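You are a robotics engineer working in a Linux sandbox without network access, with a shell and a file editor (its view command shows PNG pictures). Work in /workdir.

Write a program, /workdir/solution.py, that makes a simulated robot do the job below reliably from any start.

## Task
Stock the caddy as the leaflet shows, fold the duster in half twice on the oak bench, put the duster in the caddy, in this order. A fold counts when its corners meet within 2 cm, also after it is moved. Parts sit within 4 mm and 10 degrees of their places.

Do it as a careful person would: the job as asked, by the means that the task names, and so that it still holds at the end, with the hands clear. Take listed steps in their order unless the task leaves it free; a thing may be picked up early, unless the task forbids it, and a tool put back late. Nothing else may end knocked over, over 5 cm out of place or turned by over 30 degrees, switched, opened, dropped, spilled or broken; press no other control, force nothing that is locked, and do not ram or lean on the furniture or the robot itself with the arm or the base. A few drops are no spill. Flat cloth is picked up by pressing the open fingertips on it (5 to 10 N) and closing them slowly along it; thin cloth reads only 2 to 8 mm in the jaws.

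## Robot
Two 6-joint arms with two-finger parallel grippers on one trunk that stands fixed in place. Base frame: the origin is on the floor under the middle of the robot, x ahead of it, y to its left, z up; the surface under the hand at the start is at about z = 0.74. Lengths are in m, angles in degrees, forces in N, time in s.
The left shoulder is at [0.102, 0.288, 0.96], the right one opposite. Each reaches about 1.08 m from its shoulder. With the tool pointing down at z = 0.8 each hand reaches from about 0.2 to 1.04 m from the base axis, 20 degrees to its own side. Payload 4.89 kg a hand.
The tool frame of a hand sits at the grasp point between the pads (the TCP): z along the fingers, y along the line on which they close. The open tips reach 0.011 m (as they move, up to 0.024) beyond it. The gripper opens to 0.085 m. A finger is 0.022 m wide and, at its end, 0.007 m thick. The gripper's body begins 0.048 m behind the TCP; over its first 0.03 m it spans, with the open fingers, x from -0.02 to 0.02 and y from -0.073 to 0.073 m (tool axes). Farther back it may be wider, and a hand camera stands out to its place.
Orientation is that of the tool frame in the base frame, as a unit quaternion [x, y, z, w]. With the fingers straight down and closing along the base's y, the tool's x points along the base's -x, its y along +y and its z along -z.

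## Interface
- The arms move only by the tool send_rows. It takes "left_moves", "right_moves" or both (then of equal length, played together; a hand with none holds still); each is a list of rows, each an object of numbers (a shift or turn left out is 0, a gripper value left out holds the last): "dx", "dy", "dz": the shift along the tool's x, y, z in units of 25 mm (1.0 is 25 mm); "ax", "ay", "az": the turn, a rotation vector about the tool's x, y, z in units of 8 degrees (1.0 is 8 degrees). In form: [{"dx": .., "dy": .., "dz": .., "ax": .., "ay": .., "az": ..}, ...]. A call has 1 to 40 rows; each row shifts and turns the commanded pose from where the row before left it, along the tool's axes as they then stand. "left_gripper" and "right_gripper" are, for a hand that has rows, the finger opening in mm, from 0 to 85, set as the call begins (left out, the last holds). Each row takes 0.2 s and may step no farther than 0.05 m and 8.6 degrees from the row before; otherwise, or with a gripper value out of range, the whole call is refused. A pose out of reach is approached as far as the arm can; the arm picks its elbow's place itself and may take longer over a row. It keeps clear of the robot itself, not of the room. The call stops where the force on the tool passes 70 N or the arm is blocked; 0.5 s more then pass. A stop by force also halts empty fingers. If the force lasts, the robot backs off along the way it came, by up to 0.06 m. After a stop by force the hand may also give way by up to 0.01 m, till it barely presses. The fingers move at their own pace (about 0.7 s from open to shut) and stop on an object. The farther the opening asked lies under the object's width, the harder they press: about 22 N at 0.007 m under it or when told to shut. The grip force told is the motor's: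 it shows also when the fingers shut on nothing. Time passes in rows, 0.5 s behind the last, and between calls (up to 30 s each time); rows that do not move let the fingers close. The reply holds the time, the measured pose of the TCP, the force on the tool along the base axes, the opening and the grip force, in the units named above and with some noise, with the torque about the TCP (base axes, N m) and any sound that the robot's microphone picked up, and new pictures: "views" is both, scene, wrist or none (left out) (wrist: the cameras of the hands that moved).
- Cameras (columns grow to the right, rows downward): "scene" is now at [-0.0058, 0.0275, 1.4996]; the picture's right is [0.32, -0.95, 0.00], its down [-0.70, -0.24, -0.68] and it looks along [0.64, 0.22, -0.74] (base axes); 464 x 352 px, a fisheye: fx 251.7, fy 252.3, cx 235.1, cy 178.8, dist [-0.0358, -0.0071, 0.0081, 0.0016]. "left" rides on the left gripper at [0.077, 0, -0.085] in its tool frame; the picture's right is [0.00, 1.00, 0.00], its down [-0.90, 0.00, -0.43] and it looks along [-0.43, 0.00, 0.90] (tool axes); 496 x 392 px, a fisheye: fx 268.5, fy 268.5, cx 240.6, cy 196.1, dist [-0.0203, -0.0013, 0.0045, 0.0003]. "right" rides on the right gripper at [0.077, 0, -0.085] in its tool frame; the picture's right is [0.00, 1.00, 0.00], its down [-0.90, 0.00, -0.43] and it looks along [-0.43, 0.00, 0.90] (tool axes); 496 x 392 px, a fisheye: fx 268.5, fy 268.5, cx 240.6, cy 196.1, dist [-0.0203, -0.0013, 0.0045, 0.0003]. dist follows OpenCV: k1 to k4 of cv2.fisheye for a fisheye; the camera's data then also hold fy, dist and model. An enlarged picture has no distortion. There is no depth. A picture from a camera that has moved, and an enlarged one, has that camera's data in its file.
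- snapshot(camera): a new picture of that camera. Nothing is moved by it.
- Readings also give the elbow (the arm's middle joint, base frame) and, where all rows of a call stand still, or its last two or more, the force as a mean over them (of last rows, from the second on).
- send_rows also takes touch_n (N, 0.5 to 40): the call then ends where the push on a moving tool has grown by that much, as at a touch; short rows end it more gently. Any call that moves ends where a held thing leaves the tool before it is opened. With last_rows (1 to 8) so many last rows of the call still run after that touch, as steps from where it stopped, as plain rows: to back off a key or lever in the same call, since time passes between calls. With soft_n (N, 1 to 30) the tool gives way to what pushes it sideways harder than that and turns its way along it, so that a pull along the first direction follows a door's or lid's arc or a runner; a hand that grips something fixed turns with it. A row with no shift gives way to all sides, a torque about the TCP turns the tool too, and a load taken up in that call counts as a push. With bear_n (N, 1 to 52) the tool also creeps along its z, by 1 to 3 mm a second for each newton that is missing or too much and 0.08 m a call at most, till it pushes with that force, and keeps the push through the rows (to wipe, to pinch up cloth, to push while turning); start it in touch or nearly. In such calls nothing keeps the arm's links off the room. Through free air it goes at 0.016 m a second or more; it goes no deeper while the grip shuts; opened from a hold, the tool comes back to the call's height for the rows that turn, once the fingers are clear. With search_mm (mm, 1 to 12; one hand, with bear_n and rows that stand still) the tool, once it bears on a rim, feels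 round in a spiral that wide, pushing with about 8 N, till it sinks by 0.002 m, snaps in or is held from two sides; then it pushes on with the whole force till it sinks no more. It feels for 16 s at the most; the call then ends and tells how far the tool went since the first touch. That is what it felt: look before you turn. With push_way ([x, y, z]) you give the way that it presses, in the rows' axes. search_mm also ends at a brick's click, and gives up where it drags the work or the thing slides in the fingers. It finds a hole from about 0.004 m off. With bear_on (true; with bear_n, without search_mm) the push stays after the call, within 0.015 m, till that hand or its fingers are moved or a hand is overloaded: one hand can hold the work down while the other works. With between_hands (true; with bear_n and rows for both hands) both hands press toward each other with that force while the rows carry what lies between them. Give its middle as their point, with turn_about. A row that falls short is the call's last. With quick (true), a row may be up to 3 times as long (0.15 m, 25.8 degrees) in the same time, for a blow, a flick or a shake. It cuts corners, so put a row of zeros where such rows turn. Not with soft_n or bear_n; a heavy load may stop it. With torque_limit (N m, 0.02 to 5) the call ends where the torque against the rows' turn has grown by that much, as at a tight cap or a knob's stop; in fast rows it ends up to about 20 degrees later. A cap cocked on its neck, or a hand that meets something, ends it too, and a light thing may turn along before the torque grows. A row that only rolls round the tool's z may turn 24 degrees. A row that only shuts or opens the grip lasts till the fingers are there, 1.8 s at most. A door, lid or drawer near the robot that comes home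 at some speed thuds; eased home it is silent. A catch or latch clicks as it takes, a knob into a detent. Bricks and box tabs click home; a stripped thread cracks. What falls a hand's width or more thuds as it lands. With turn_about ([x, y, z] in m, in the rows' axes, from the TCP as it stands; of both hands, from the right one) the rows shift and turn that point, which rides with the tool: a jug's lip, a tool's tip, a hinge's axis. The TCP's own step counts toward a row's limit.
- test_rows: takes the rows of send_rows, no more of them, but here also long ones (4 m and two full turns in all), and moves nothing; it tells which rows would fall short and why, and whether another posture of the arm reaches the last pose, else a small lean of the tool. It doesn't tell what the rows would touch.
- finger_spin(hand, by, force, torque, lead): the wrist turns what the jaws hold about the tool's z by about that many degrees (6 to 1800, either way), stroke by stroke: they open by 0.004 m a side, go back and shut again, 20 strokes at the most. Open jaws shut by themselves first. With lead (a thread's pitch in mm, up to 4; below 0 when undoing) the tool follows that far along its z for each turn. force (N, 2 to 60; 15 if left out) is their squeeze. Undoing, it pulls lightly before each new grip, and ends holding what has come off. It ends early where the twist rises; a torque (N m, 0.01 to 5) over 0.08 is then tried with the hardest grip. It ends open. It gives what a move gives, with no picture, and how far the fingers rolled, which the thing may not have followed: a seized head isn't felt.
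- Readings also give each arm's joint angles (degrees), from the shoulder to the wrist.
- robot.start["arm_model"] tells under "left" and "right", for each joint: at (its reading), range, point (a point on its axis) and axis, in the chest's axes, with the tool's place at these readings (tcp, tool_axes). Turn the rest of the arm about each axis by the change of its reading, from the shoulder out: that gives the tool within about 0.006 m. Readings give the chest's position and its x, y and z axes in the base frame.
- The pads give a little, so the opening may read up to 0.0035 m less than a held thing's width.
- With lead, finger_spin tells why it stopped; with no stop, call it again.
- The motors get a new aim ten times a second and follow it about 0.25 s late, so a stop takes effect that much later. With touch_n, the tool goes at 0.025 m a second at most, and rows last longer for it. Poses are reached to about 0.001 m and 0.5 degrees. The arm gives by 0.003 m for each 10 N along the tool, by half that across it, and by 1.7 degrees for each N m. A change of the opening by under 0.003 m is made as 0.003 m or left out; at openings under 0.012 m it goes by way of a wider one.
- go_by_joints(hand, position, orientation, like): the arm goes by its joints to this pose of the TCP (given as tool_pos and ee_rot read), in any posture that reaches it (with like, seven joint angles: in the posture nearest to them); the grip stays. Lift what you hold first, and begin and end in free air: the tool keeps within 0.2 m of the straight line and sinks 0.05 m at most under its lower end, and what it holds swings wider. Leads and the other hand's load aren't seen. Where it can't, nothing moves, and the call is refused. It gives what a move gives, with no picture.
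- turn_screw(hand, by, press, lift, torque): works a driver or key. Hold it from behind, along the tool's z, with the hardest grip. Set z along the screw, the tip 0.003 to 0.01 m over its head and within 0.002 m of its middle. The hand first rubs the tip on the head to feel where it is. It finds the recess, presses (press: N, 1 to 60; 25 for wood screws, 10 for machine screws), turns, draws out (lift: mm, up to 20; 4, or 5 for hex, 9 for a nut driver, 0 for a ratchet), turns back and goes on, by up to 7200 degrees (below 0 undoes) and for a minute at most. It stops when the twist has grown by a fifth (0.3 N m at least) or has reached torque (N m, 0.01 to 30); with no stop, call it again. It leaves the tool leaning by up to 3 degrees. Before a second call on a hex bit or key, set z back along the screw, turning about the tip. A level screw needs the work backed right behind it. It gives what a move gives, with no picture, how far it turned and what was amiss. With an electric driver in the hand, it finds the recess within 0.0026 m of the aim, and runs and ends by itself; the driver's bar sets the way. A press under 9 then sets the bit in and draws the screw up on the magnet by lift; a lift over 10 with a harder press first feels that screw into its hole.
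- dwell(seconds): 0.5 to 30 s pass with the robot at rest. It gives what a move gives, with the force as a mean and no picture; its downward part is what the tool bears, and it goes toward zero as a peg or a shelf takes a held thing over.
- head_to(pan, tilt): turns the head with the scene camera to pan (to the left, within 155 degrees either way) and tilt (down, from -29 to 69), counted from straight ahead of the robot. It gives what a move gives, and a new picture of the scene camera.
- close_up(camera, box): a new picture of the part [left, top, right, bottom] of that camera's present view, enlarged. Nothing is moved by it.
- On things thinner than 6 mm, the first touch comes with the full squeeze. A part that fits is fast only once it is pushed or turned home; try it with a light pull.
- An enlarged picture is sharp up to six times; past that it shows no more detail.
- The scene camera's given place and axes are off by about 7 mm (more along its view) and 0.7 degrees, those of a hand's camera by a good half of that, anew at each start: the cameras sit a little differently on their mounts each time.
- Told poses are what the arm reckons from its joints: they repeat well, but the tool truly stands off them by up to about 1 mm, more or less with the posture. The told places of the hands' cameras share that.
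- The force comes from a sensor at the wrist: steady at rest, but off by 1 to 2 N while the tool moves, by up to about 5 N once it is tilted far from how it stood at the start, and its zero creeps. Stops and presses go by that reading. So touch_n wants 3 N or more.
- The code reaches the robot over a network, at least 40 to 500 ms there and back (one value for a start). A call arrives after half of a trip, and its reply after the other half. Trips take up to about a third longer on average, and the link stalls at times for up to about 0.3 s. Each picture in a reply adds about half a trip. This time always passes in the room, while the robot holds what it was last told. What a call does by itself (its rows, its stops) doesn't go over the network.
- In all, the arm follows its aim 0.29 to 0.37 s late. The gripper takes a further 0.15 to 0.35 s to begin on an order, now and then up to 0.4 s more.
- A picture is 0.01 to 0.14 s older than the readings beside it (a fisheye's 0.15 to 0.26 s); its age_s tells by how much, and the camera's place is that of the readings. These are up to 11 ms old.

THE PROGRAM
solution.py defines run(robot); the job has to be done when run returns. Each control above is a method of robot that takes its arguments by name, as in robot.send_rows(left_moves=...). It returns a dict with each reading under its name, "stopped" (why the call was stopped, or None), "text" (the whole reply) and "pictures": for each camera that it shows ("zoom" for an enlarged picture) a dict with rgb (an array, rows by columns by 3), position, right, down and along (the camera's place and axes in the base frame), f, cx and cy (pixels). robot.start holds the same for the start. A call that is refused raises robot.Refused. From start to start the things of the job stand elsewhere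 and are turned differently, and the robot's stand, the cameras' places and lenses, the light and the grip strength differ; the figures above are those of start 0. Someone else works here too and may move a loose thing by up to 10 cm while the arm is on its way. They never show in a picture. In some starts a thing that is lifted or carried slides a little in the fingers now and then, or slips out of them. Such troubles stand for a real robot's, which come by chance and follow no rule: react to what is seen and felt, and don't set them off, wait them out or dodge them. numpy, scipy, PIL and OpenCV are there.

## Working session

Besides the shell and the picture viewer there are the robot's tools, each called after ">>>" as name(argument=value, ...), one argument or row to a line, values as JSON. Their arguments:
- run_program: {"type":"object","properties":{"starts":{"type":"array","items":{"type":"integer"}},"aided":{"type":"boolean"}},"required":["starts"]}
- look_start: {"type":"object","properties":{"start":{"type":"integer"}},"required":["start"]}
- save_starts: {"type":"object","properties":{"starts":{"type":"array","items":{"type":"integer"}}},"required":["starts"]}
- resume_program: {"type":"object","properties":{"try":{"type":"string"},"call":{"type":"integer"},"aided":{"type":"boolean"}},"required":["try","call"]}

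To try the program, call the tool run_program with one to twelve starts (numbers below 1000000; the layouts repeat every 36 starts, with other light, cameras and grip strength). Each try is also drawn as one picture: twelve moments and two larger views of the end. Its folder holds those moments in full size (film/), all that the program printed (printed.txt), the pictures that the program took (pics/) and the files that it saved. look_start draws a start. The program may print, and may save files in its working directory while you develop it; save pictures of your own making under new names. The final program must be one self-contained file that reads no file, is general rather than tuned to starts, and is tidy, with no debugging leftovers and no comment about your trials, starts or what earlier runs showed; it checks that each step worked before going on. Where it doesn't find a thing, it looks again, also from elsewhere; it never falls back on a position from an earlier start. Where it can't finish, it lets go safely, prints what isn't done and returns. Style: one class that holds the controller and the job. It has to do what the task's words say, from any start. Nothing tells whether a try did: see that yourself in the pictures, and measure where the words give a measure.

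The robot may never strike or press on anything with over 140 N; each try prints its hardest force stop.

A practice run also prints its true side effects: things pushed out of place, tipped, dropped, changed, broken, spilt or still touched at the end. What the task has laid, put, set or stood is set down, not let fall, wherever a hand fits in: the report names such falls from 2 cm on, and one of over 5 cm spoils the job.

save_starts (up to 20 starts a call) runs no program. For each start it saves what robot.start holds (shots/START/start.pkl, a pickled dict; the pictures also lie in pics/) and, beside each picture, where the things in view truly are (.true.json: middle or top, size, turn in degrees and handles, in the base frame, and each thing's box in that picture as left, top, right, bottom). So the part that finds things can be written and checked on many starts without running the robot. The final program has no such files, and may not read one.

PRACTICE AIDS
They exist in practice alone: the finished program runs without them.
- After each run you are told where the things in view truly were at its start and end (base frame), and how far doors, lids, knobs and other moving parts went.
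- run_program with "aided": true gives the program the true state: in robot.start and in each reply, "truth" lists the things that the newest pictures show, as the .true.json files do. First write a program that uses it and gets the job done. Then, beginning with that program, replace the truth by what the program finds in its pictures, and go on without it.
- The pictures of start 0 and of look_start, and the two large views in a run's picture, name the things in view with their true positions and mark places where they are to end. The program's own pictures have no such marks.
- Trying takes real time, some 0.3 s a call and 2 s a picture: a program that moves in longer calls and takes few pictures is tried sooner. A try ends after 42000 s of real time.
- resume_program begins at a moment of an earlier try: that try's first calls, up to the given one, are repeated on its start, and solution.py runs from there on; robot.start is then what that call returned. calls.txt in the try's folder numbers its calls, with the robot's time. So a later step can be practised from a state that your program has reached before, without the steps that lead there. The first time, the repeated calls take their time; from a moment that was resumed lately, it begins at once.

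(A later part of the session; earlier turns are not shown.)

```bash
cd /workdir; ls; wc -l src/*.py solution.py
```

```text
__pycache__
dev
log.txt
pics
runs
shots
solution.py
src
start0
064 analysis: 7/12 <=20mm; failures = fresh curl of last-pinched (sheet far) corners -> dog-ear under strip in shallow trail / droop+fold in clasp; 238 asymmetric M-pinch. Ideas: fold 1 w/ EDGE DRAG fully on bench, press corners, slide-turn strip 90; plough flap open
065: fold 1 = edge drag + press corners + slide-turn (064 version saved dev/e_cloth_064.txt); hole_drift fallback applied
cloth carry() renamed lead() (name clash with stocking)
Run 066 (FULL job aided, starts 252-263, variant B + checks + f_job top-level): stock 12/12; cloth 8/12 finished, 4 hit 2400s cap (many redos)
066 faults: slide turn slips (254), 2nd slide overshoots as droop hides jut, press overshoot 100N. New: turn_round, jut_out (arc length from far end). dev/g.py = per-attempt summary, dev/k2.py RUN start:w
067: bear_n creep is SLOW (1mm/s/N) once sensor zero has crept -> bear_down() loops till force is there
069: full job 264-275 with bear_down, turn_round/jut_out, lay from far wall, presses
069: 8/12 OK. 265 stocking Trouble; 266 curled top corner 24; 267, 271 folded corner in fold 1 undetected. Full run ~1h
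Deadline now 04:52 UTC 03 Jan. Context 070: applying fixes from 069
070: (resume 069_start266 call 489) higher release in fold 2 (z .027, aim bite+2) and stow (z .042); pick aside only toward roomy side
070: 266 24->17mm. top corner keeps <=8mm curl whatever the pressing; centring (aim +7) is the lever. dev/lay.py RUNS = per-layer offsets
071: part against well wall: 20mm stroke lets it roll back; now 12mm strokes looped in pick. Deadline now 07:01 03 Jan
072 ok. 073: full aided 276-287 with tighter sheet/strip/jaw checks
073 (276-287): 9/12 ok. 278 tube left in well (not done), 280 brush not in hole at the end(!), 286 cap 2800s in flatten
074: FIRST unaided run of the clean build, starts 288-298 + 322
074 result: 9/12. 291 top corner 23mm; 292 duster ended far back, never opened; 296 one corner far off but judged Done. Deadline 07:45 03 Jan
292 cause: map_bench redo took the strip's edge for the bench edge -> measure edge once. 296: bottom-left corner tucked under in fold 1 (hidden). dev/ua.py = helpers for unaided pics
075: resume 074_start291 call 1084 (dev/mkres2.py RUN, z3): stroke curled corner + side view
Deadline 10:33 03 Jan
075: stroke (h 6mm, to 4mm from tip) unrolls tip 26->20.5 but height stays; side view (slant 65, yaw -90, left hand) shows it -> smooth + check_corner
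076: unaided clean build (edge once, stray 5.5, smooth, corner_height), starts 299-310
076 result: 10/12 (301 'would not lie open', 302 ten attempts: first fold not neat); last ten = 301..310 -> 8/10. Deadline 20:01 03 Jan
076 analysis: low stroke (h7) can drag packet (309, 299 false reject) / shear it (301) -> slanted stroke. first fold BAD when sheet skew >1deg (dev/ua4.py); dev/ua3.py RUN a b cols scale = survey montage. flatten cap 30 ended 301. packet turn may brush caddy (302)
   193 src/a_head.py
    86 src/b_1caddy.py
   163 src/b_2parts.py
   150 src/c_motion.py
    67 src/d_1bearings.py
   357 src/d_2stock.py
   440 src/e_cloth.py
    57 src/f_job.py
    84 src/y_dbg.py
    19 src/y_state.py
     7 src/z1.py
    29 src/z2.py
    24 src/z3.py
     4 src/z4.py
    12 src/z5.py
    29 src/z6.py
    19 src/z7.py
    16 src/z8.py
     6 src/z9.py
  1513 solution.py
  3275 total
```

```bash
cd /workdir; cat src/e_cloth.py
```

```text
    # ---------------------------------------------------------------- handling the duster

    def survey(self, offset=(0.03, 0), half=(0.23, 0.28), distance=0.48, lift=0.001, hand=None):
        """The duster's outline and area, seen from above a point that is counted from the work place."""
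        target = self.work + [*offset, lift]
        view = self.look(hand or self.nearer_hand(target), target, (*half, 0), distance)
        picture, grid = plan_view(view, target, half, target[2])
        return largest_outline(is_duster(picture), grid)

    def find_duster(self):
        """The duster's outline and area, at the work place or else anywhere on the bench."""
        for offset in ((0.03, 0), (0.03, -0.28), (0.03, 0.28), (0.15, -0.3), (0.15, 0.3)):
            outline, area = self.survey(offset)
            if area > 0.004:
                return outline, area
        raise Trouble("the duster is not to be seen")

    def measure(self, middle, size, lift=0.003, margin=0.045):
        """The four edges of the folded duster, which is expected there and of that size along x and y."""
        half = np.array(size) / 2 + margin
        outline, area = self.survey(middle - self.work[:2], half, 0.3 + 0.38 * max(size), lift, "right")
        if area < 0.015:
            raise Mishap("the duster does not lie where it was laid")
        return fit_quad(outline)

    def room_to_pinch(self, spot, yaw):
        fingers = [spot + direction(yaw + 90) * reach for reach in (-0.03, 0, 0.03)]
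        if np.abs(seen_from(self.caddy, fingers) - WELL + [0.01, 0]).max() < 0.072:
            return True
        things = [thing for thing in (self.board, rectangle(self.caddy, CADDY)) if thing is not None]
        clear = all(outside(thing, finger) > 0.018 for thing in things for finger in fingers)
        return clear and all(-0.01 < finger[0] - self.edge < 0.33 for finger in fingers)

    def approach(self, grips, height):
        """Legs that bring the hands down over grips, {hand: (spot, yaw)} with or without a lean after the yaw."""
        legs = [{hand: self.raised(hand) for hand in grips}]
        if len(grips) == 2:
            apart = (grips["left"][0] - grips["right"][0]) * 0.15
            apart[1] = max(apart[1] + 0.04, 0.15 - 3 * apart[1])
            legs.append({hand: pose(at(spot + SIDE[hand] * apart, TRAVEL_Z + 0.04), *attitude)
                         for hand, (spot, *attitude) in grips.items()})
        return legs + [{hand: pose(at(spot, z), *attitude) for hand, (spot, *attitude) in grips.items()}
                       for z in (TRAVEL_Z, height)]

    def holding(self, hands=HANDS):
        return [hand for hand in hands if EMPTY < self.opening(hand) < 0.02]

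    def bear_down(self, hands, force):
        """Sink from just above the cloth until the hands press with that force; gives what the sensors read for it."""
        def pushes():
            return np.array([self.state[hand + "_wrist_force"][2] for hand in hands])

        reading = float(force + np.clip(pushes().mean(), -1.5, 3))
        for _ in range(10):
            self.wait(hands, 5, bear_n=reading)
            if pushes().min() > reading - 0.3 * force:
                break
        return reading

    def pinch(self, grips, opening=50, force=7):
        """Press the open fingertips on the cloth under them and close them along it; gives the hands that hold."""
        touch = BENCH_Z + TIP - retreat(opening)
        if not self.follow(self.approach(grips, touch + 0.011)[-1:], grip=opening, rest=2):
            return []
        force = self.bear_down(grips, force)
        if max(self.place(hand)[2] for hand in grips) > touch + 0.021:
            return []
        for width in np.linspace(opening, 0, 3 if opening <= 50 else 5)[1:]:
            self.wait(grips, 3, grip=width, bear_n=force)
        self.follow([{hand: shifted(self.pose(hand), dz=0.012) for hand in grips}], rest=1)
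        return self.holding(grips)

    def hover(self, grips):
        return self.follow(self.approach(grips, BENCH_Z + TIP + 0.012), grip=50)

    def grab(self, grips, inward, peeler=None):
        """Pinch, and try again farther in where a hand got nothing; the peeler is to get the top layer alone."""
        def deeper(hands, bite):
            return {hand: (grips[hand][0] + inward[hand] * bite, grips[hand][1]) for hand in hands}

        held = []
        if self.hover(grips):
            for bite, opening in ((0, 50), (0.008, 65), (0.016, 65)):
                empty = [hand for hand in grips if hand not in (*held, peeler)]
                held += self.pinch(deeper(empty, bite), opening) if empty else []
            if peeler:
                for bite in (0.016, 0.028, 0.008, 0.04, 0.022):
                    if self.pinch(deeper([peeler], bite), 30, 5) and self.opening(peeler) < ONE_LAYER:
                        break
                held += self.holding([peeler])
        loose = [hand for hand in grips if hand not in held]
        if loose:
            self.let_go(loose, np.zeros(2), 50)
        return held

    def tow(self, legs, **options):
        """Move hands that hold the duster, and make sure that they still do."""
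        if not self.follow(legs, **options) or len(self.holding(legs[-1])) < len(legs[-1]):
            raise Mishap("the duster slipped or could not be carried")

    def let_go(self, hands, away, opening=28):
        """Open, draw the fingers off the cloth and make sure that none of it came along."""
        for _ in range(3):
            self.wait(hands, grip=opening)
            low = {hand: self.pose(hand) for hand in hands}
            self.follow([{hand: shifted(q, away * reach, rise) for hand, q in low.items()}
                         for reach, rise in ((0.012, 0.006), (0.015, 0.04), (0.015, 0.1))], step=0.03)
            self.wait(hands, 3, grip=0)
            hands = self.holding(hands)
            if not hands:
                return
            self.follow([{hand: shifted(low[hand], dz=0.02) for hand in hands}])
            opening = 70

    def abreast(self, x, z, span, yaws, y=0.0, slew=0.0, lean=(0, 0)):
        """The hands of yaws side by side, about a point that is counted from the work place."""
        half = at(direction(90 + slew) * span / 2, 0)
        return {hand: pose(self.work + [x, y, z] + SIDE[hand] * half, yaw + slew, lean) for hand, yaw in yaws.items()}

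    def lifting(self, poses, x, height):
        """Legs that lift two grips and swing them side by side; also their span and their yaws there."""
        line = (poses["left"] - poses["right"])[:2]
        middle = (poses["left"] + poses["right"])[:2] / 2 - self.work[:2]
        span, slew = np.linalg.norm(line), wrap(heading(line) - 90)
        yaws = {hand: poses[hand][3] - slew for hand in HANDS}
        legs = [self.abreast(middle[0] * (1 - t) + x * t, z, span, yaws, middle[1] * (1 - t), slew * (1 - t))
                for t, z in ((0, 0.12), (1 / 3, 0.2), (2 / 3, max(0.2, height - 0.06)), (1, height))]
        return legs, span, yaws

    def pair_grips(self, left, right):
        """Grips at two spots, with the jaws closing across the line between them."""
        line = heading(right - left)
        swing = wrap(-90 - line) / 2
        return {hand: (spot, self.easy_yaw(hand, spot, line + swing) - swing)
                for hand, spot in zip(HANDS, (left, right))}

    def trail_out(self, hand):
        """Let the duster hang from one hand and lay it out long across the bench."""
        self.park(OTHER[hand])
        yaw, side = self.pose(hand)[3], SIDE[hand]
        way = [(-0.07, 0.17, 0.47), (-0.07, 0.17, 0.41), (-0.06, 0.1, 0.36), (-0.03, -0.03, 0.2), (0, -0.155, 0.034)]
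        self.move(hand, self.raised(hand, TRAVEL_Z + 0.03),
                  *[pose(self.work + [x, y * side, z], yaw) for x, y, z in way])
        self.let_go([hand], np.array([0, -side]))

    def draw_over_edge(self, span, yaws, low, end, lean=0):
        """Lower the hanging cloth in front of the bench and draw it over the edge, which smooths it."""
        high = self.place("right")[2] - BENCH_Z
        self.tow([self.abreast(-0.205, z, span, yaws) for z in (high, low)], step=0.03)
        way = [(-0.15, 0.055 + (low - 0.09) / 2, 0), (-0.09, 0.045, lean / 2), (end, 0.031, lean)]
        self.tow([self.abreast(x, z, span, yaws, lean=(ahead, 0)) for x, z, ahead in way], step=0.022)

    def hang_and_lay(self):
        """Let the duster hang from both hands, pull its upper edge taut and lay it down."""
        legs, span, yaws = self.lifting({hand: self.pose(hand) for hand in HANDS}, -0.135, 0.37)
        self.tow(legs, rest=1)
        if span < 0.32 and not self.follow([self.abreast(-0.135, 0.37, 0.33, yaws)], step=0.004, touch_n=3.5):
            span = np.linalg.norm(self.place("left") - self.place("right")) - 0.008
        else:
            span = max(span, 0.33)
        self.tow([self.abreast(-0.135, 0.37, span, yaws)], step=0.01)
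        self.draw_over_edge(span, yaws, 0.14, 0.125)
        self.let_go(HANDS, np.array([1, 0]))

    def ranked_pairs(self, outline, area, tried):
        """Pairs of tips to hang the duster by, the most promising first; tried lists the last hangings."""
        tips, ranked = outline_tips(outline), []
        for i, one in enumerate(tips):
            for other in tips[:i]:
                line, middle = one.place - other.place, (one.place + other.place) / 2
                length = np.linalg.norm(line)
                if not 0.22 < length < 0.42:
                    continue
                off = np.abs((outline - one.place) @ [-line[1], line[0]]) / length
                bulge = min(off[other.index:one.index].max(), np.r_[off[:other.index], off[one.index:]].max())
                score = one.merit + other.merit
                if area < 0.042 and not tried:
                    score = score / 2 + length / 0.03
                else:
                    score -= max(0, (0.305 if area > 0.07 else 0.28) - length) / 0.015
                    score -= max(0, length - 0.335) / 0.02 + min(bulge, 0.04) / 0.04 + 6 * middle[0]
                    score -= 4 * sum(abs(area - then) < 0.004 and np.linalg.norm(middle - there) < 0.04
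                                     for then, there in tried)
                ranked.append((score, one, other))
        return [pair for _, *pair in sorted(ranked, key=lambda entry: -entry[0])]

    def take_two(self, outline, area, tried):
        """Pinch the best pair of tips that the hands can get at; None if there is none."""
        for pair in self.ranked_pairs(outline, area, tried)[:8]:
            pair.sort(key=lambda tip: -tip.place[1])
            for left, right in (pair, pair[::-1]):
                if left.place[1] - right.place[1] < -0.06:
                    continue
                for bite in (0.027, 0.04):
                    grips = self.pair_grips(*(tip.place + tip.inward * bite for tip in (left, right)))
                    if all(self.room_to_pinch(*grip) for grip in grips.values()):
                        legs = self.approach(grips, BENCH_Z + TIP)
                        if self.reachable(legs + self.lifting(legs[-1], -0.135, 0.37)[0]):
                            blunter = "left" if left.bend > right.bend else "right"
                            peeler = blunter if tried and area < 0.06 else None
                            tried.append((area, (left.place + right.place) / 2))
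                            return self.grab(grips, {"left": left.inward, "right": right.inward}, peeler)
                        break
        return None

    def take_one(self, outline, boldness):
        """Pinch the sharpest tip that a hand can get at."""
        tips = outline_tips(outline)
        tips.sort(key=lambda tip: tip.bend / 40 - np.linalg.norm(tip.place - outline.mean(0)) / 0.03
                  + tip.place[0] / 0.06 + boldness * self.dice.normal())
        first = self.nearer_hand(self.work)
        for bite in (0.027, 0.05):
            for tip in tips:
                spot = tip.place + tip.inward * bite
                for hand in (first, OTHER[first]):
                    grips = {hand: (spot, self.easy_yaw(hand, spot, heading(tip.inward)))}
                    if self.room_to_pinch(*grips[hand]):
                        self.park(OTHER[hand])
                        if self.reachable(self.approach(grips, BENCH_Z + TIP)):
                            return self.grab(grips, {hand: tip.inward})
        return []

    def spread_out(self):
        """Hang the duster up and lay it down until it lies open; gives its edges."""
        tried = None
        for attempt in range(30):
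            outline, area = self.find_duster()
            if area > 0.07:
                sheet = fit_quad(outline)
                near, right, far, left = DUSTER - sheet.edges
                whole = near < 0.008 and far < 0.017 and max(left, right) < 0.052 and abs(left - right) < 0.025
                if whole and sheet.stray < 0.013 and sheet.gaps.max() < 0.0135:
                    return sheet
            stuck = tried is None or sum((then > 0.07) == (area > 0.07) for then, _ in tried) > 4
            held = None if stuck else self.take_two(outline, area, tried)
            if held is None:
                held = self.take_one(outline, min(attempt / 8, 1))
            try:
                if len(held) == 2:
                    self.hang_and_lay()
                elif held:
                    self.trail_out(held[0])
                    tried = []
            except Mishap:
                self.lay_down_duster()
                tried = []
        raise Trouble("the duster would not lie open")

    def lane(self):
        """The y at which both hands reach under the folded duster most easily, and it lies clear of the caddy."""
        return max(min(0, self.work[1] + 0.03), rectangle(self.caddy, CADDY)[:, 1].max() + 0.125)

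    def first_fold(self, sheet):
        """Pinch the middles of the side hems, let the halves hang together and draw them over the bench's edge."""
        near_left, near_right, far_right, far_left = sheet.corners
        left = near_left + unit(far_left - near_left) * (DUSTER / 2 + 0.002)
        right = near_right + unit(far_right - near_right) * (DUSTER / 2 + 0.002)
        inset, yaw = unit(right - left) * 0.02, heading(left - right)
        grips = {"left": (left + inset, yaw), "right": (right - inset, yaw)}
        if not self.hover(grips) or len(self.pinch(grips)) < 2:
            raise Mishap("the hems were not caught")
        held = {hand: self.pose(hand) for hand in HANDS}
        span, yaws = np.linalg.norm(self.place("left") - self.place("right")), dict.fromkeys(HANDS, 90)
        self.tow([{hand: shifted(q, dz=0.16) for hand, q in held.items()}], step=0.02, rest=2)
        self.draw_over_edge(span, yaws, 0.09, 0.045, 20)
        self.let_go(HANDS, np.array([1, 0]), 20)
        strip = self.measure(self.work[:2] - [0.024, 0], (DUSTER / 2, DUSTER))
        misfit = np.abs(strip.edges - [DUSTER, DUSTER / 2] * 2).max()
        if misfit > 0.0085 or strip.stray > 0.0095 or strip.gaps.max() > 0.0105:
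            raise Mishap("the first fold is not neat")
        spots = {hand: (corner + [0.012, -0.012 * SIDE[hand]], 0) for hand, corner in zip(HANDS, strip.corners)}
        self.press(self.approach(spots, BENCH_Z + TIP + 0.018))
        return strip

    def press(self, legs):
        """Follow legs with the fingers shut, and press the cloth flat where they end."""
        hands = list(legs[-1])
        if self.follow(legs, grip=0, rest=2):
            self.bear_down(hands, 8)
        self.follow([{hand: shifted(self.pose(hand), dz=0.04) for hand in hands}])

    def smooth(self, hand, corner, outward, floor):
        """Stroke out to the four corners of the packet, which unrolls their tips, and press them flat."""
        yaw, height = self.easy_yaw(hand, corner, outward + 90), floor + TIP + 0.007
        spots = [corner - reach * direction(outward) for reach in np.linspace(0.045, 0.005, 9)]
        self.park(OTHER[hand])
        self.press(self.approach({hand: (spots[0], yaw)}, height + 0.012)
                   + [{hand: pose(at(spot, height), yaw)} for spot in spots])

    def corner_height(self, corner, floor):
        """How high the four corners stand at the packet's near right, by their outline as seen from the side."""
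        view = self.look("left", at(corner, floor + 0.009), (0.04, 0.04, 0.03), 0.22, (0, 65), -90)
        picture, grid = plan_view(view, corner + [0.01, -0.02], (0.022, 0.06), floor)
        outline, area = largest_outline(is_duster(picture), grid)
        if area < 0.0005:
            raise Mishap("the corners are not where they should be")
        shade = outline[:, 1].min()
        return (view.place[2] - floor) * (corner[1] - shade) / (view.place[1] - shade)

    def slide(self, middle, axis, goal):
        """Press on the middle of the folded duster, turn its axis toward the robot and slide it to the goal."""
        turn = wrap(180 - heading(axis), -45)
        yaw = self.easy_yaw("right", middle, heading(axis) + 90 + turn / 2) - turn / 2
        self.park("left")
        legs = self.approach({"right": (middle, yaw)}, BENCH_Z + TIP - retreat(85) + 0.014)
        if not self.follow(legs, grip=85, rest=2):
            raise Mishap("the hand did not get onto the duster")
        force = self.bear_down(["right"], 5)
        end = pose(at(goal, self.place("right")[2]), yaw + turn)
        self.move("right", end, step=0.008, swing=5, bear_n=force, rest=1)
        self.move("right", shifted(self.pose("right"), dz=0.06), step=0.02)
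        return turn

    def turn_round(self, piece, axis):
        """Turn the folded duster where it lies, until the end that the axis points to faces the robot."""
        for _ in range(4):
            middle = piece.corners.mean(0)
            goal = np.array([self.work[0], middle[1]])
            turn = self.slide(middle, axis, goal)
            piece = self.measure(goal, np.full(2, piece.edges.max()))
            ends = ((piece.corners + np.roll(piece.corners, -1, 0)) / 2 - piece.corners.mean(0))[piece.edges < 0.22]
            axis = max(ends, key=lambda end: unit(end) @ direction(180 - turn / 5), default=-axis)
            if abs(wrap(heading(axis) - 180)) < 5:
                return piece
        raise Mishap("the duster would not turn")

    def jut_out(self, piece):
        """Slide the near end over the bench's front; gives the frame and the overhang of its left corner.

        An overhang droops and looks shorter than it is, so it is reckoned from the far end.
        """
        def end(sign):
            return np.array([corner_of(piece.outline, [sign, side]) for side in (1, -1)])

        lengths = np.linalg.norm(end(1) - end(-1), axis=1)
        for attempt in range(5):
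            axis = unit(piece.corners[:2].mean(0) - piece.corners[2:].mean(0))
            jut = self.edge - (end(1)[:, 0] + axis[0] * lengths)
            if attempt and abs(jut.max() - OVERHANG) < 0.003 and abs(axis[1]) < 0.035:
                self.span = np.ptp(end(-1)[:, 1]) - 2 * GRIP_INSET
                return np.array([self.edge, end(-1)[:, 1].mean(), 0]), jut[0]
            middle = end(1).mean(0) + axis * lengths.mean() / 2
            square = np.max(end(1) @ axis + lengths) - middle @ axis
            goal = np.array([self.edge - OVERHANG + square, self.lane()])
            self.slide(middle, axis, goal)
            piece = self.measure(goal, (lengths.mean(), DUSTER / 2))
        raise Mishap("the duster does not jut over the bench's edge as it should")

    def clasp(self, frame, x, z, pitch, spread=0.0):
        """Poses with the fingertips side by side, x ahead in a frame and z up, and the wrists pitched ahead."""
        poses = {}
        for hand, side in SIDE.items():
            turn = Rotation.from_euler("ZYX", [frame[2], pitch, -SPLAY * side], degrees=True) * rotation(pose(UP, -90))
            tips = at(placed(frame, [x, side * (self.span / 2 + spread)]), BENCH_Z + z)
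            poses[hand] = pose(tips - turn.apply(UP) * TIP, *attitude(turn, -90))
        return poses

    def lead(self, frame, *way, step=0.012):
        """Lead the clasped end through stops (x, z, pitch) in a frame."""
        self.tow([self.clasp(frame, *stop) for stop in way], step=step, rest=2)

    def take_overhang(self, piece, layers):
        """Take all layers of the near end by their faces; gives the frame of the grips and their depth."""
        frame, jut = self.jut_out(piece)

        def under(x, z, opening=85):
            """Poses with the tips of the lower fingers there."""
            jaw = opening / 2000 * direction(-PITCH) + retreat(opening) * direction(-PITCH - 90)
            return self.clasp(frame, x + jaw[0], z + jaw[1], PITCH)

        self.park(*HANDS)
        way = [self.clasp(frame, 0, 0.2, 0, 0.12), self.clasp(frame, -0.01, 0.1, PITCH / 2),
               under(-0.04, -0.005), under(-0.022, -0.033)]
        if not (self.follow(way, grip=85) and self.follow([under(-0.003, -0.033)], step=0.006, touch_n=6)):
            raise Mishap("the hands did not get under the duster")
        self.follow([under(-0.003, 0.001), under(-0.001, 0.005)], step=0.006)
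        for opening in (68, 51, 34, 17, 0):
            self.follow([under(-0.001, 0.007, opening)], step=0.005, grip=opening, rest=1)
        thinnest, thickest = CLASPED[layers]
        if not all(thinnest < self.opening(hand) < thickest for hand in HANDS):
            raise Mishap("the end of the duster was not caught cleanly")
        self.span += 0.004      # pulls the edge straight as it is lifted
        return frame, jut + 0.003

    def far_corner(self, near):
        """The far left corner of the strip, near a place, seen by the left hand while it holds the other end."""
        target = at(near, BENCH_Z + 0.003)
        picture, grid = plan_view(self.enlarge("left", target, (0.06, 0.05, 0)), target, (0.06, 0.05), target[2])
        outline, area = largest_outline(is_duster(picture), grid)
        if area < 0.0009:
            raise Mishap("the far end of the duster is not where it should be")
        return corner_of(outline, [1, 1])

    def second_fold(self, strip):
        """Lift the near end of the strip, which draws the far end nearer, and lay the one on the other."""
        frame, bite = self.take_overhang(self.turn_round(strip, strip.corners[1] - strip.corners[0]), 2)
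        self.lead(frame, (-0.005, 0.05, PITCH), (0, 0.1, PITCH / 2), (0.035, 0.145, 0), step=0.015)
        half = self.span / 2 + GRIP_INSET
        corner = frame[:2] + [0.19, half]
        for way in ((-0.09, 0.115, 5), (-0.052, 0.075, 12)), ((-0.014, 0.038, 18), (0, 0.027, 20)):
            corner = self.far_corner(corner)
            self.lead([*corner - [bite + 0.002, half - 0.002], 0], *way)
        self.let_go(HANDS, np.array([1, 0]), 18)
        packet = self.measure(corner - DUSTER / 4, PACKET)
        if np.abs(packet.edges - DUSTER / 2).max() > 0.011 or packet.stray > 0.0055:
            raise Mishap("the second fold is not neat")
        self.smooth("left", packet.corners[3], 45, BENCH_Z)
        return packet

    def stow(self, packet):
        """Hang the packet by the end with the four corners, stand it at the well's far wall and lay it back."""
        self.find_caddy()
        packet = self.turn_round(packet, packet.corners[3] - packet.corners[0])
        if self.corner_height(packet.corners[1], BENCH_Z) > CURL + 0.002:
            raise Mishap("a corner has curled up")
        frame, bite = self.take_overhang(packet, 4)
        length = packet.edges[1::2].mean() - bite + 0.005
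        self.lead(frame, (0, 0.05, PITCH), (0.025, 0.12, PITCH / 2), (0.06, 0.19, -10), step=0.015)
        pitch = next((pitch for pitch in (-10, -16, -22, -28)
                      if self.reachable([self.clasp(self.caddy, x, length + 0.04, pitch) for x in (0, 0.075)])), -34)
        self.lead(self.caddy, (0, 0.19, pitch), step=0.02)
        self.lead(self.caddy, *[(x, length + z, pitch) for x, z in ((0.035, 0.04), (0.035, 0.014), (0.07, 0.014))])
        way = ((0.07, length + 0.005, -10), (0.04, length - 0.005, -14), (0.008, length - 0.028, -18),
               (-0.022, length - 0.062, -22), (-0.05, 0.052, -25), (-0.067, 0.042, -25))
        self.lead(self.caddy, *[(x, z, min(lean, pitch)) for x, z, lean in way])
        self.let_go(HANDS, np.array([-0.6, 0]), 20)
        self.find_caddy()
        corner = np.maximum(seen_from(self.caddy, self.stowed().corners[1]), WELL - WELL_SIDE / 2 + 0.015)
        self.smooth("right", placed(self.caddy, corner), self.caddy[2] - 135, WELL_Z)
        if self.corner_height(self.stowed().corners[1], WELL_Z) > CURL:
            raise Mishap("a corner has curled up in the caddy")

    def stowed(self):
        """The edges of the packet, if it lies square and wholly in the well."""
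        packet = self.measure(placed(self.caddy, WELL), PACKET, 0.01, 0.035)
        inside = np.abs(seen_from(self.caddy, packet.outline) - WELL).max() < WELL_SIDE / 2 - 0.001
        if not inside or packet.edges.min() < 0.145 or packet.stray > 0.0055:
            raise Mishap("the duster does not lie neatly in the caddy")
        return packet
```

```bash
cd /workdir; cat src/f_job.py; cat src/a_head.py | head -120
```

```text
    # ---------------------------------------------------------------- the job

    def lay_down_duster(self):
        """Put the duster back on the bench from wherever the hands have it, and clear the hands."""
        self.wait(HANDS, 3)
        keeper = next(iter(self.holding()), None)
        for hand in HANDS:
            if hand != keeper:
                self.wait([hand], 3, grip=max(30, self.opening(hand) * 1000 - 1))
                self.move(hand, shifted(self.pose(hand), (-0.015, 0.03 * SIDE[hand]), 0.04), step=0.02)
                self.park(hand)
        if keeper:
            self.trail_out(keeper)

    def fold_and_stow(self):
        """Fold the duster and put it away; begin anew whenever a check shows that a step went wrong."""
        for _ in range(10):
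            self.find_caddy()
            self.map_bench()
            try:
                return self.stow(self.second_fold(self.first_fold(self.spread_out())))
            except Mishap as mishap:
                print(f"Folding anew: {mishap}.")
                self.lay_down_duster()
        raise Trouble("the duster could not be folded and put away")

    def clear_hands(self):
        """Set down whatever is still held, and take both hands out of the way."""
        for hand in HANDS:
            if self.opening(hand) > EMPTY and self.state[hand + "_gripper_force"] > 5:
                now = self.pose(hand)
                self.move(hand, shifted(now, dz=BENCH_Z + TIP + 0.005 - now[2]), step=0.01, touch_n=4)
                self.wait([hand], 4, grip=min(85, self.opening(hand) * 1000 + 20))
                self.move(hand, self.backed(self.pose(hand), 0.075), step=0.025)
        self.park(*HANDS)

    def do(self):
        undone = ["stocking the caddy", "folding the duster and putting it in the caddy"]
        try:
            self.take_bearings()
            self.stock(PARTS)
            undone = undone[1:]
            self.fold_and_stow()
            undone = ["putting back a part that has left its hole"]
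            self.stock(self.missing_parts())
            print("Done: the caddy is stocked, and the duster lies in it, folded twice.")
        except Exception as trouble:
            print(f"Not done: {'; '.join(undone)} ({trouble}).")
        try:
            self.clear_hands()
        except (Trouble, self.robot.Refused) as trouble:
            print(f"The hands are not clear ({trouble}).")


def run(robot):
    Job(robot).do()
"""Stock the caddy, fold the duster twice on the bench and lay it in the caddy's well.

A pose is [x, y, z, yaw, lean_x, lean_y]: the TCP in the base frame (m), the turn of the
downward tool about the vertical, and how far its wrist leans toward +x and +y (degrees).
"""
from itertools import product
from types import SimpleNamespace

import cv2
import numpy as np
from scipy.ndimage import gaussian_filter1d, grey_closing, map_coordinates, maximum_filter1d
from scipy.optimize import least_squares, minimize
from scipy.spatial.transform import Rotation

HANDS = ("left", "right")
OTHER = {"left": "right", "right": "left"}
SIDE = {"left": 1, "right": -1}
BASE_AXIS = {"left": np.array([0.06, 0.42]), "right": np.array([0.06, -0.42])}
TOOL_DOWN = Rotation.from_quat([0, 1, 0, 0])
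CAMERA_PLACE = np.array([0.077, 0.0, -0.085])
CAMERA_AXES = np.array([[0, 1, 0], [-0.903, 0, -0.4297], [-0.4297, 0, 0.903]]).T

BENCH_Z = 0.74
TIP = 0.0255            # from the TCP to the shut fingertips
TRAVEL_Z = 0.90         # the fingertips clear everything that stands on the bench
DUSTER = 0.315          # side of the duster
PACKET = (0.16, 0.16)   # size of the duster when it is folded twice
OVERHANG = 0.024        # of an edge of the duster that is to be taken by its faces
GRIP_INSET = 0.014      # from the side hems to the middle of the fingers that hold such an edge
CURL = 0.017            # four corners that stand higher than this may be over 2 cm apart
SPLAY = 7               # outward lean of two hands that work side by side
PITCH = -36             # of hands that reach under an overhang
EMPTY = 0.0012          # jaws that read less than this hold nothing
ONE_LAYER = 0.0025      # and less than this, a nip of a single layer
CLASPED = {2: (0.002, 0.006), 4: (0.0034, 0.008)}       # what the jaws read on so many flat layers


class Trouble(Exception):
    """A step that cannot be finished."""


class Mishap(Exception):
    """Something has gone wrong with the duster, so that it has to be spread out anew."""


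def unit(v):
    return np.asarray(v, float) / (np.linalg.norm(v) + 1e-12)


def heading(v):
    return np.degrees(np.arctan2(v[1], v[0]))


def direction(angle):
    return np.array([np.cos(np.radians(angle)), np.sin(np.radians(angle))])


def wrap(angle, middle=0.0, span=360.0):
    return (angle - middle + span / 2) % span - span / 2 + middle


def at(xy, z):
    return np.array([xy[0], xy[1], z], float)


def pose(place, yaw=0.0, lean=(0.0, 0.0)):
    return np.array([*place, yaw, *lean], float)


def shifted(q, xy=(0.0, 0.0), dz=0.0):
    return q + [xy[0], xy[1], dz, 0, 0, 0]


def rotation(q):
    lean = Rotation.from_rotvec([-q[5], q[4], 0], degrees=True)
    return lean * Rotation.from_euler("z", q[3], degrees=True) * TOOL_DOWN


def attitude(turn, yaw):
    """Yaw and leans of a tool that is turned so, with the yaw nearest to the given one."""
    up = turn.apply([0, 0, -1])
    lean = unit(up[:2]) * np.degrees(np.arccos(np.clip(up[2], -1, 1)))
    upright = Rotation.from_rotvec([lean[1], -lean[0], 0], degrees=True) * turn
    return wrap(heading(upright.apply([-1, 0, 0])), yaw), lean


def retreat(opening):
    """How far the fingertips have drawn back at an opening (mm)."""
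    return np.interp(opening, [30, 45, 65, 85], [0, 0.001, 0.005, 0.0135])


def project(view, points):
    """Pixels of base-frame points."""
    p = (np.asarray(points, float) - view.place) @ view.axes
    if view.dist is None:
        return p[..., :2] / p[..., 2:] * view.focus + view.centre
    r = np.hypot(p[..., 0], p[..., 1]) + 1e-12
    t = np.arctan2(r, p[..., 2])
    bent = t * np.polyval([*view.dist[::-1], 1], t * t)
    return p[..., :2] * (bent / r)[..., None] * view.focus + view.centre


def plan_view(view, centre, half, z, grain=0.001):
    """The picture laid onto a level plane, and the xy of each of its pixels."""
    ahead, across = (np.arange(h - grain / 2, -h, -grain) for h in half)
    grid = np.stack(np.broadcast_arrays(centre[0] + ahead[:, None], centre[1] + across, z), -1)
    pixels = project(view, grid).astype(np.float32)
    return cv2.remap(view.rgb, pixels[..., 0], pixels[..., 1], cv2.INTER_LINEAR), grid[..., :2]


def hues(rgb, blur=1.0):
    """Log ratios red/green and green/blue, and the log brightness."""
    level = np.log(cv2.GaussianBlur(rgb.astype(np.float32), (0, 0), blur) + 8)
    return level[..., 0] - level[..., 1], level[..., 1] - level[..., 2], level.mean(-1)


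def is_duster(rgb):
    red, yellow, _ = hues(rgb)
    return (yellow > 0.56) & (red > 0.03) & (red < 0.4)
```

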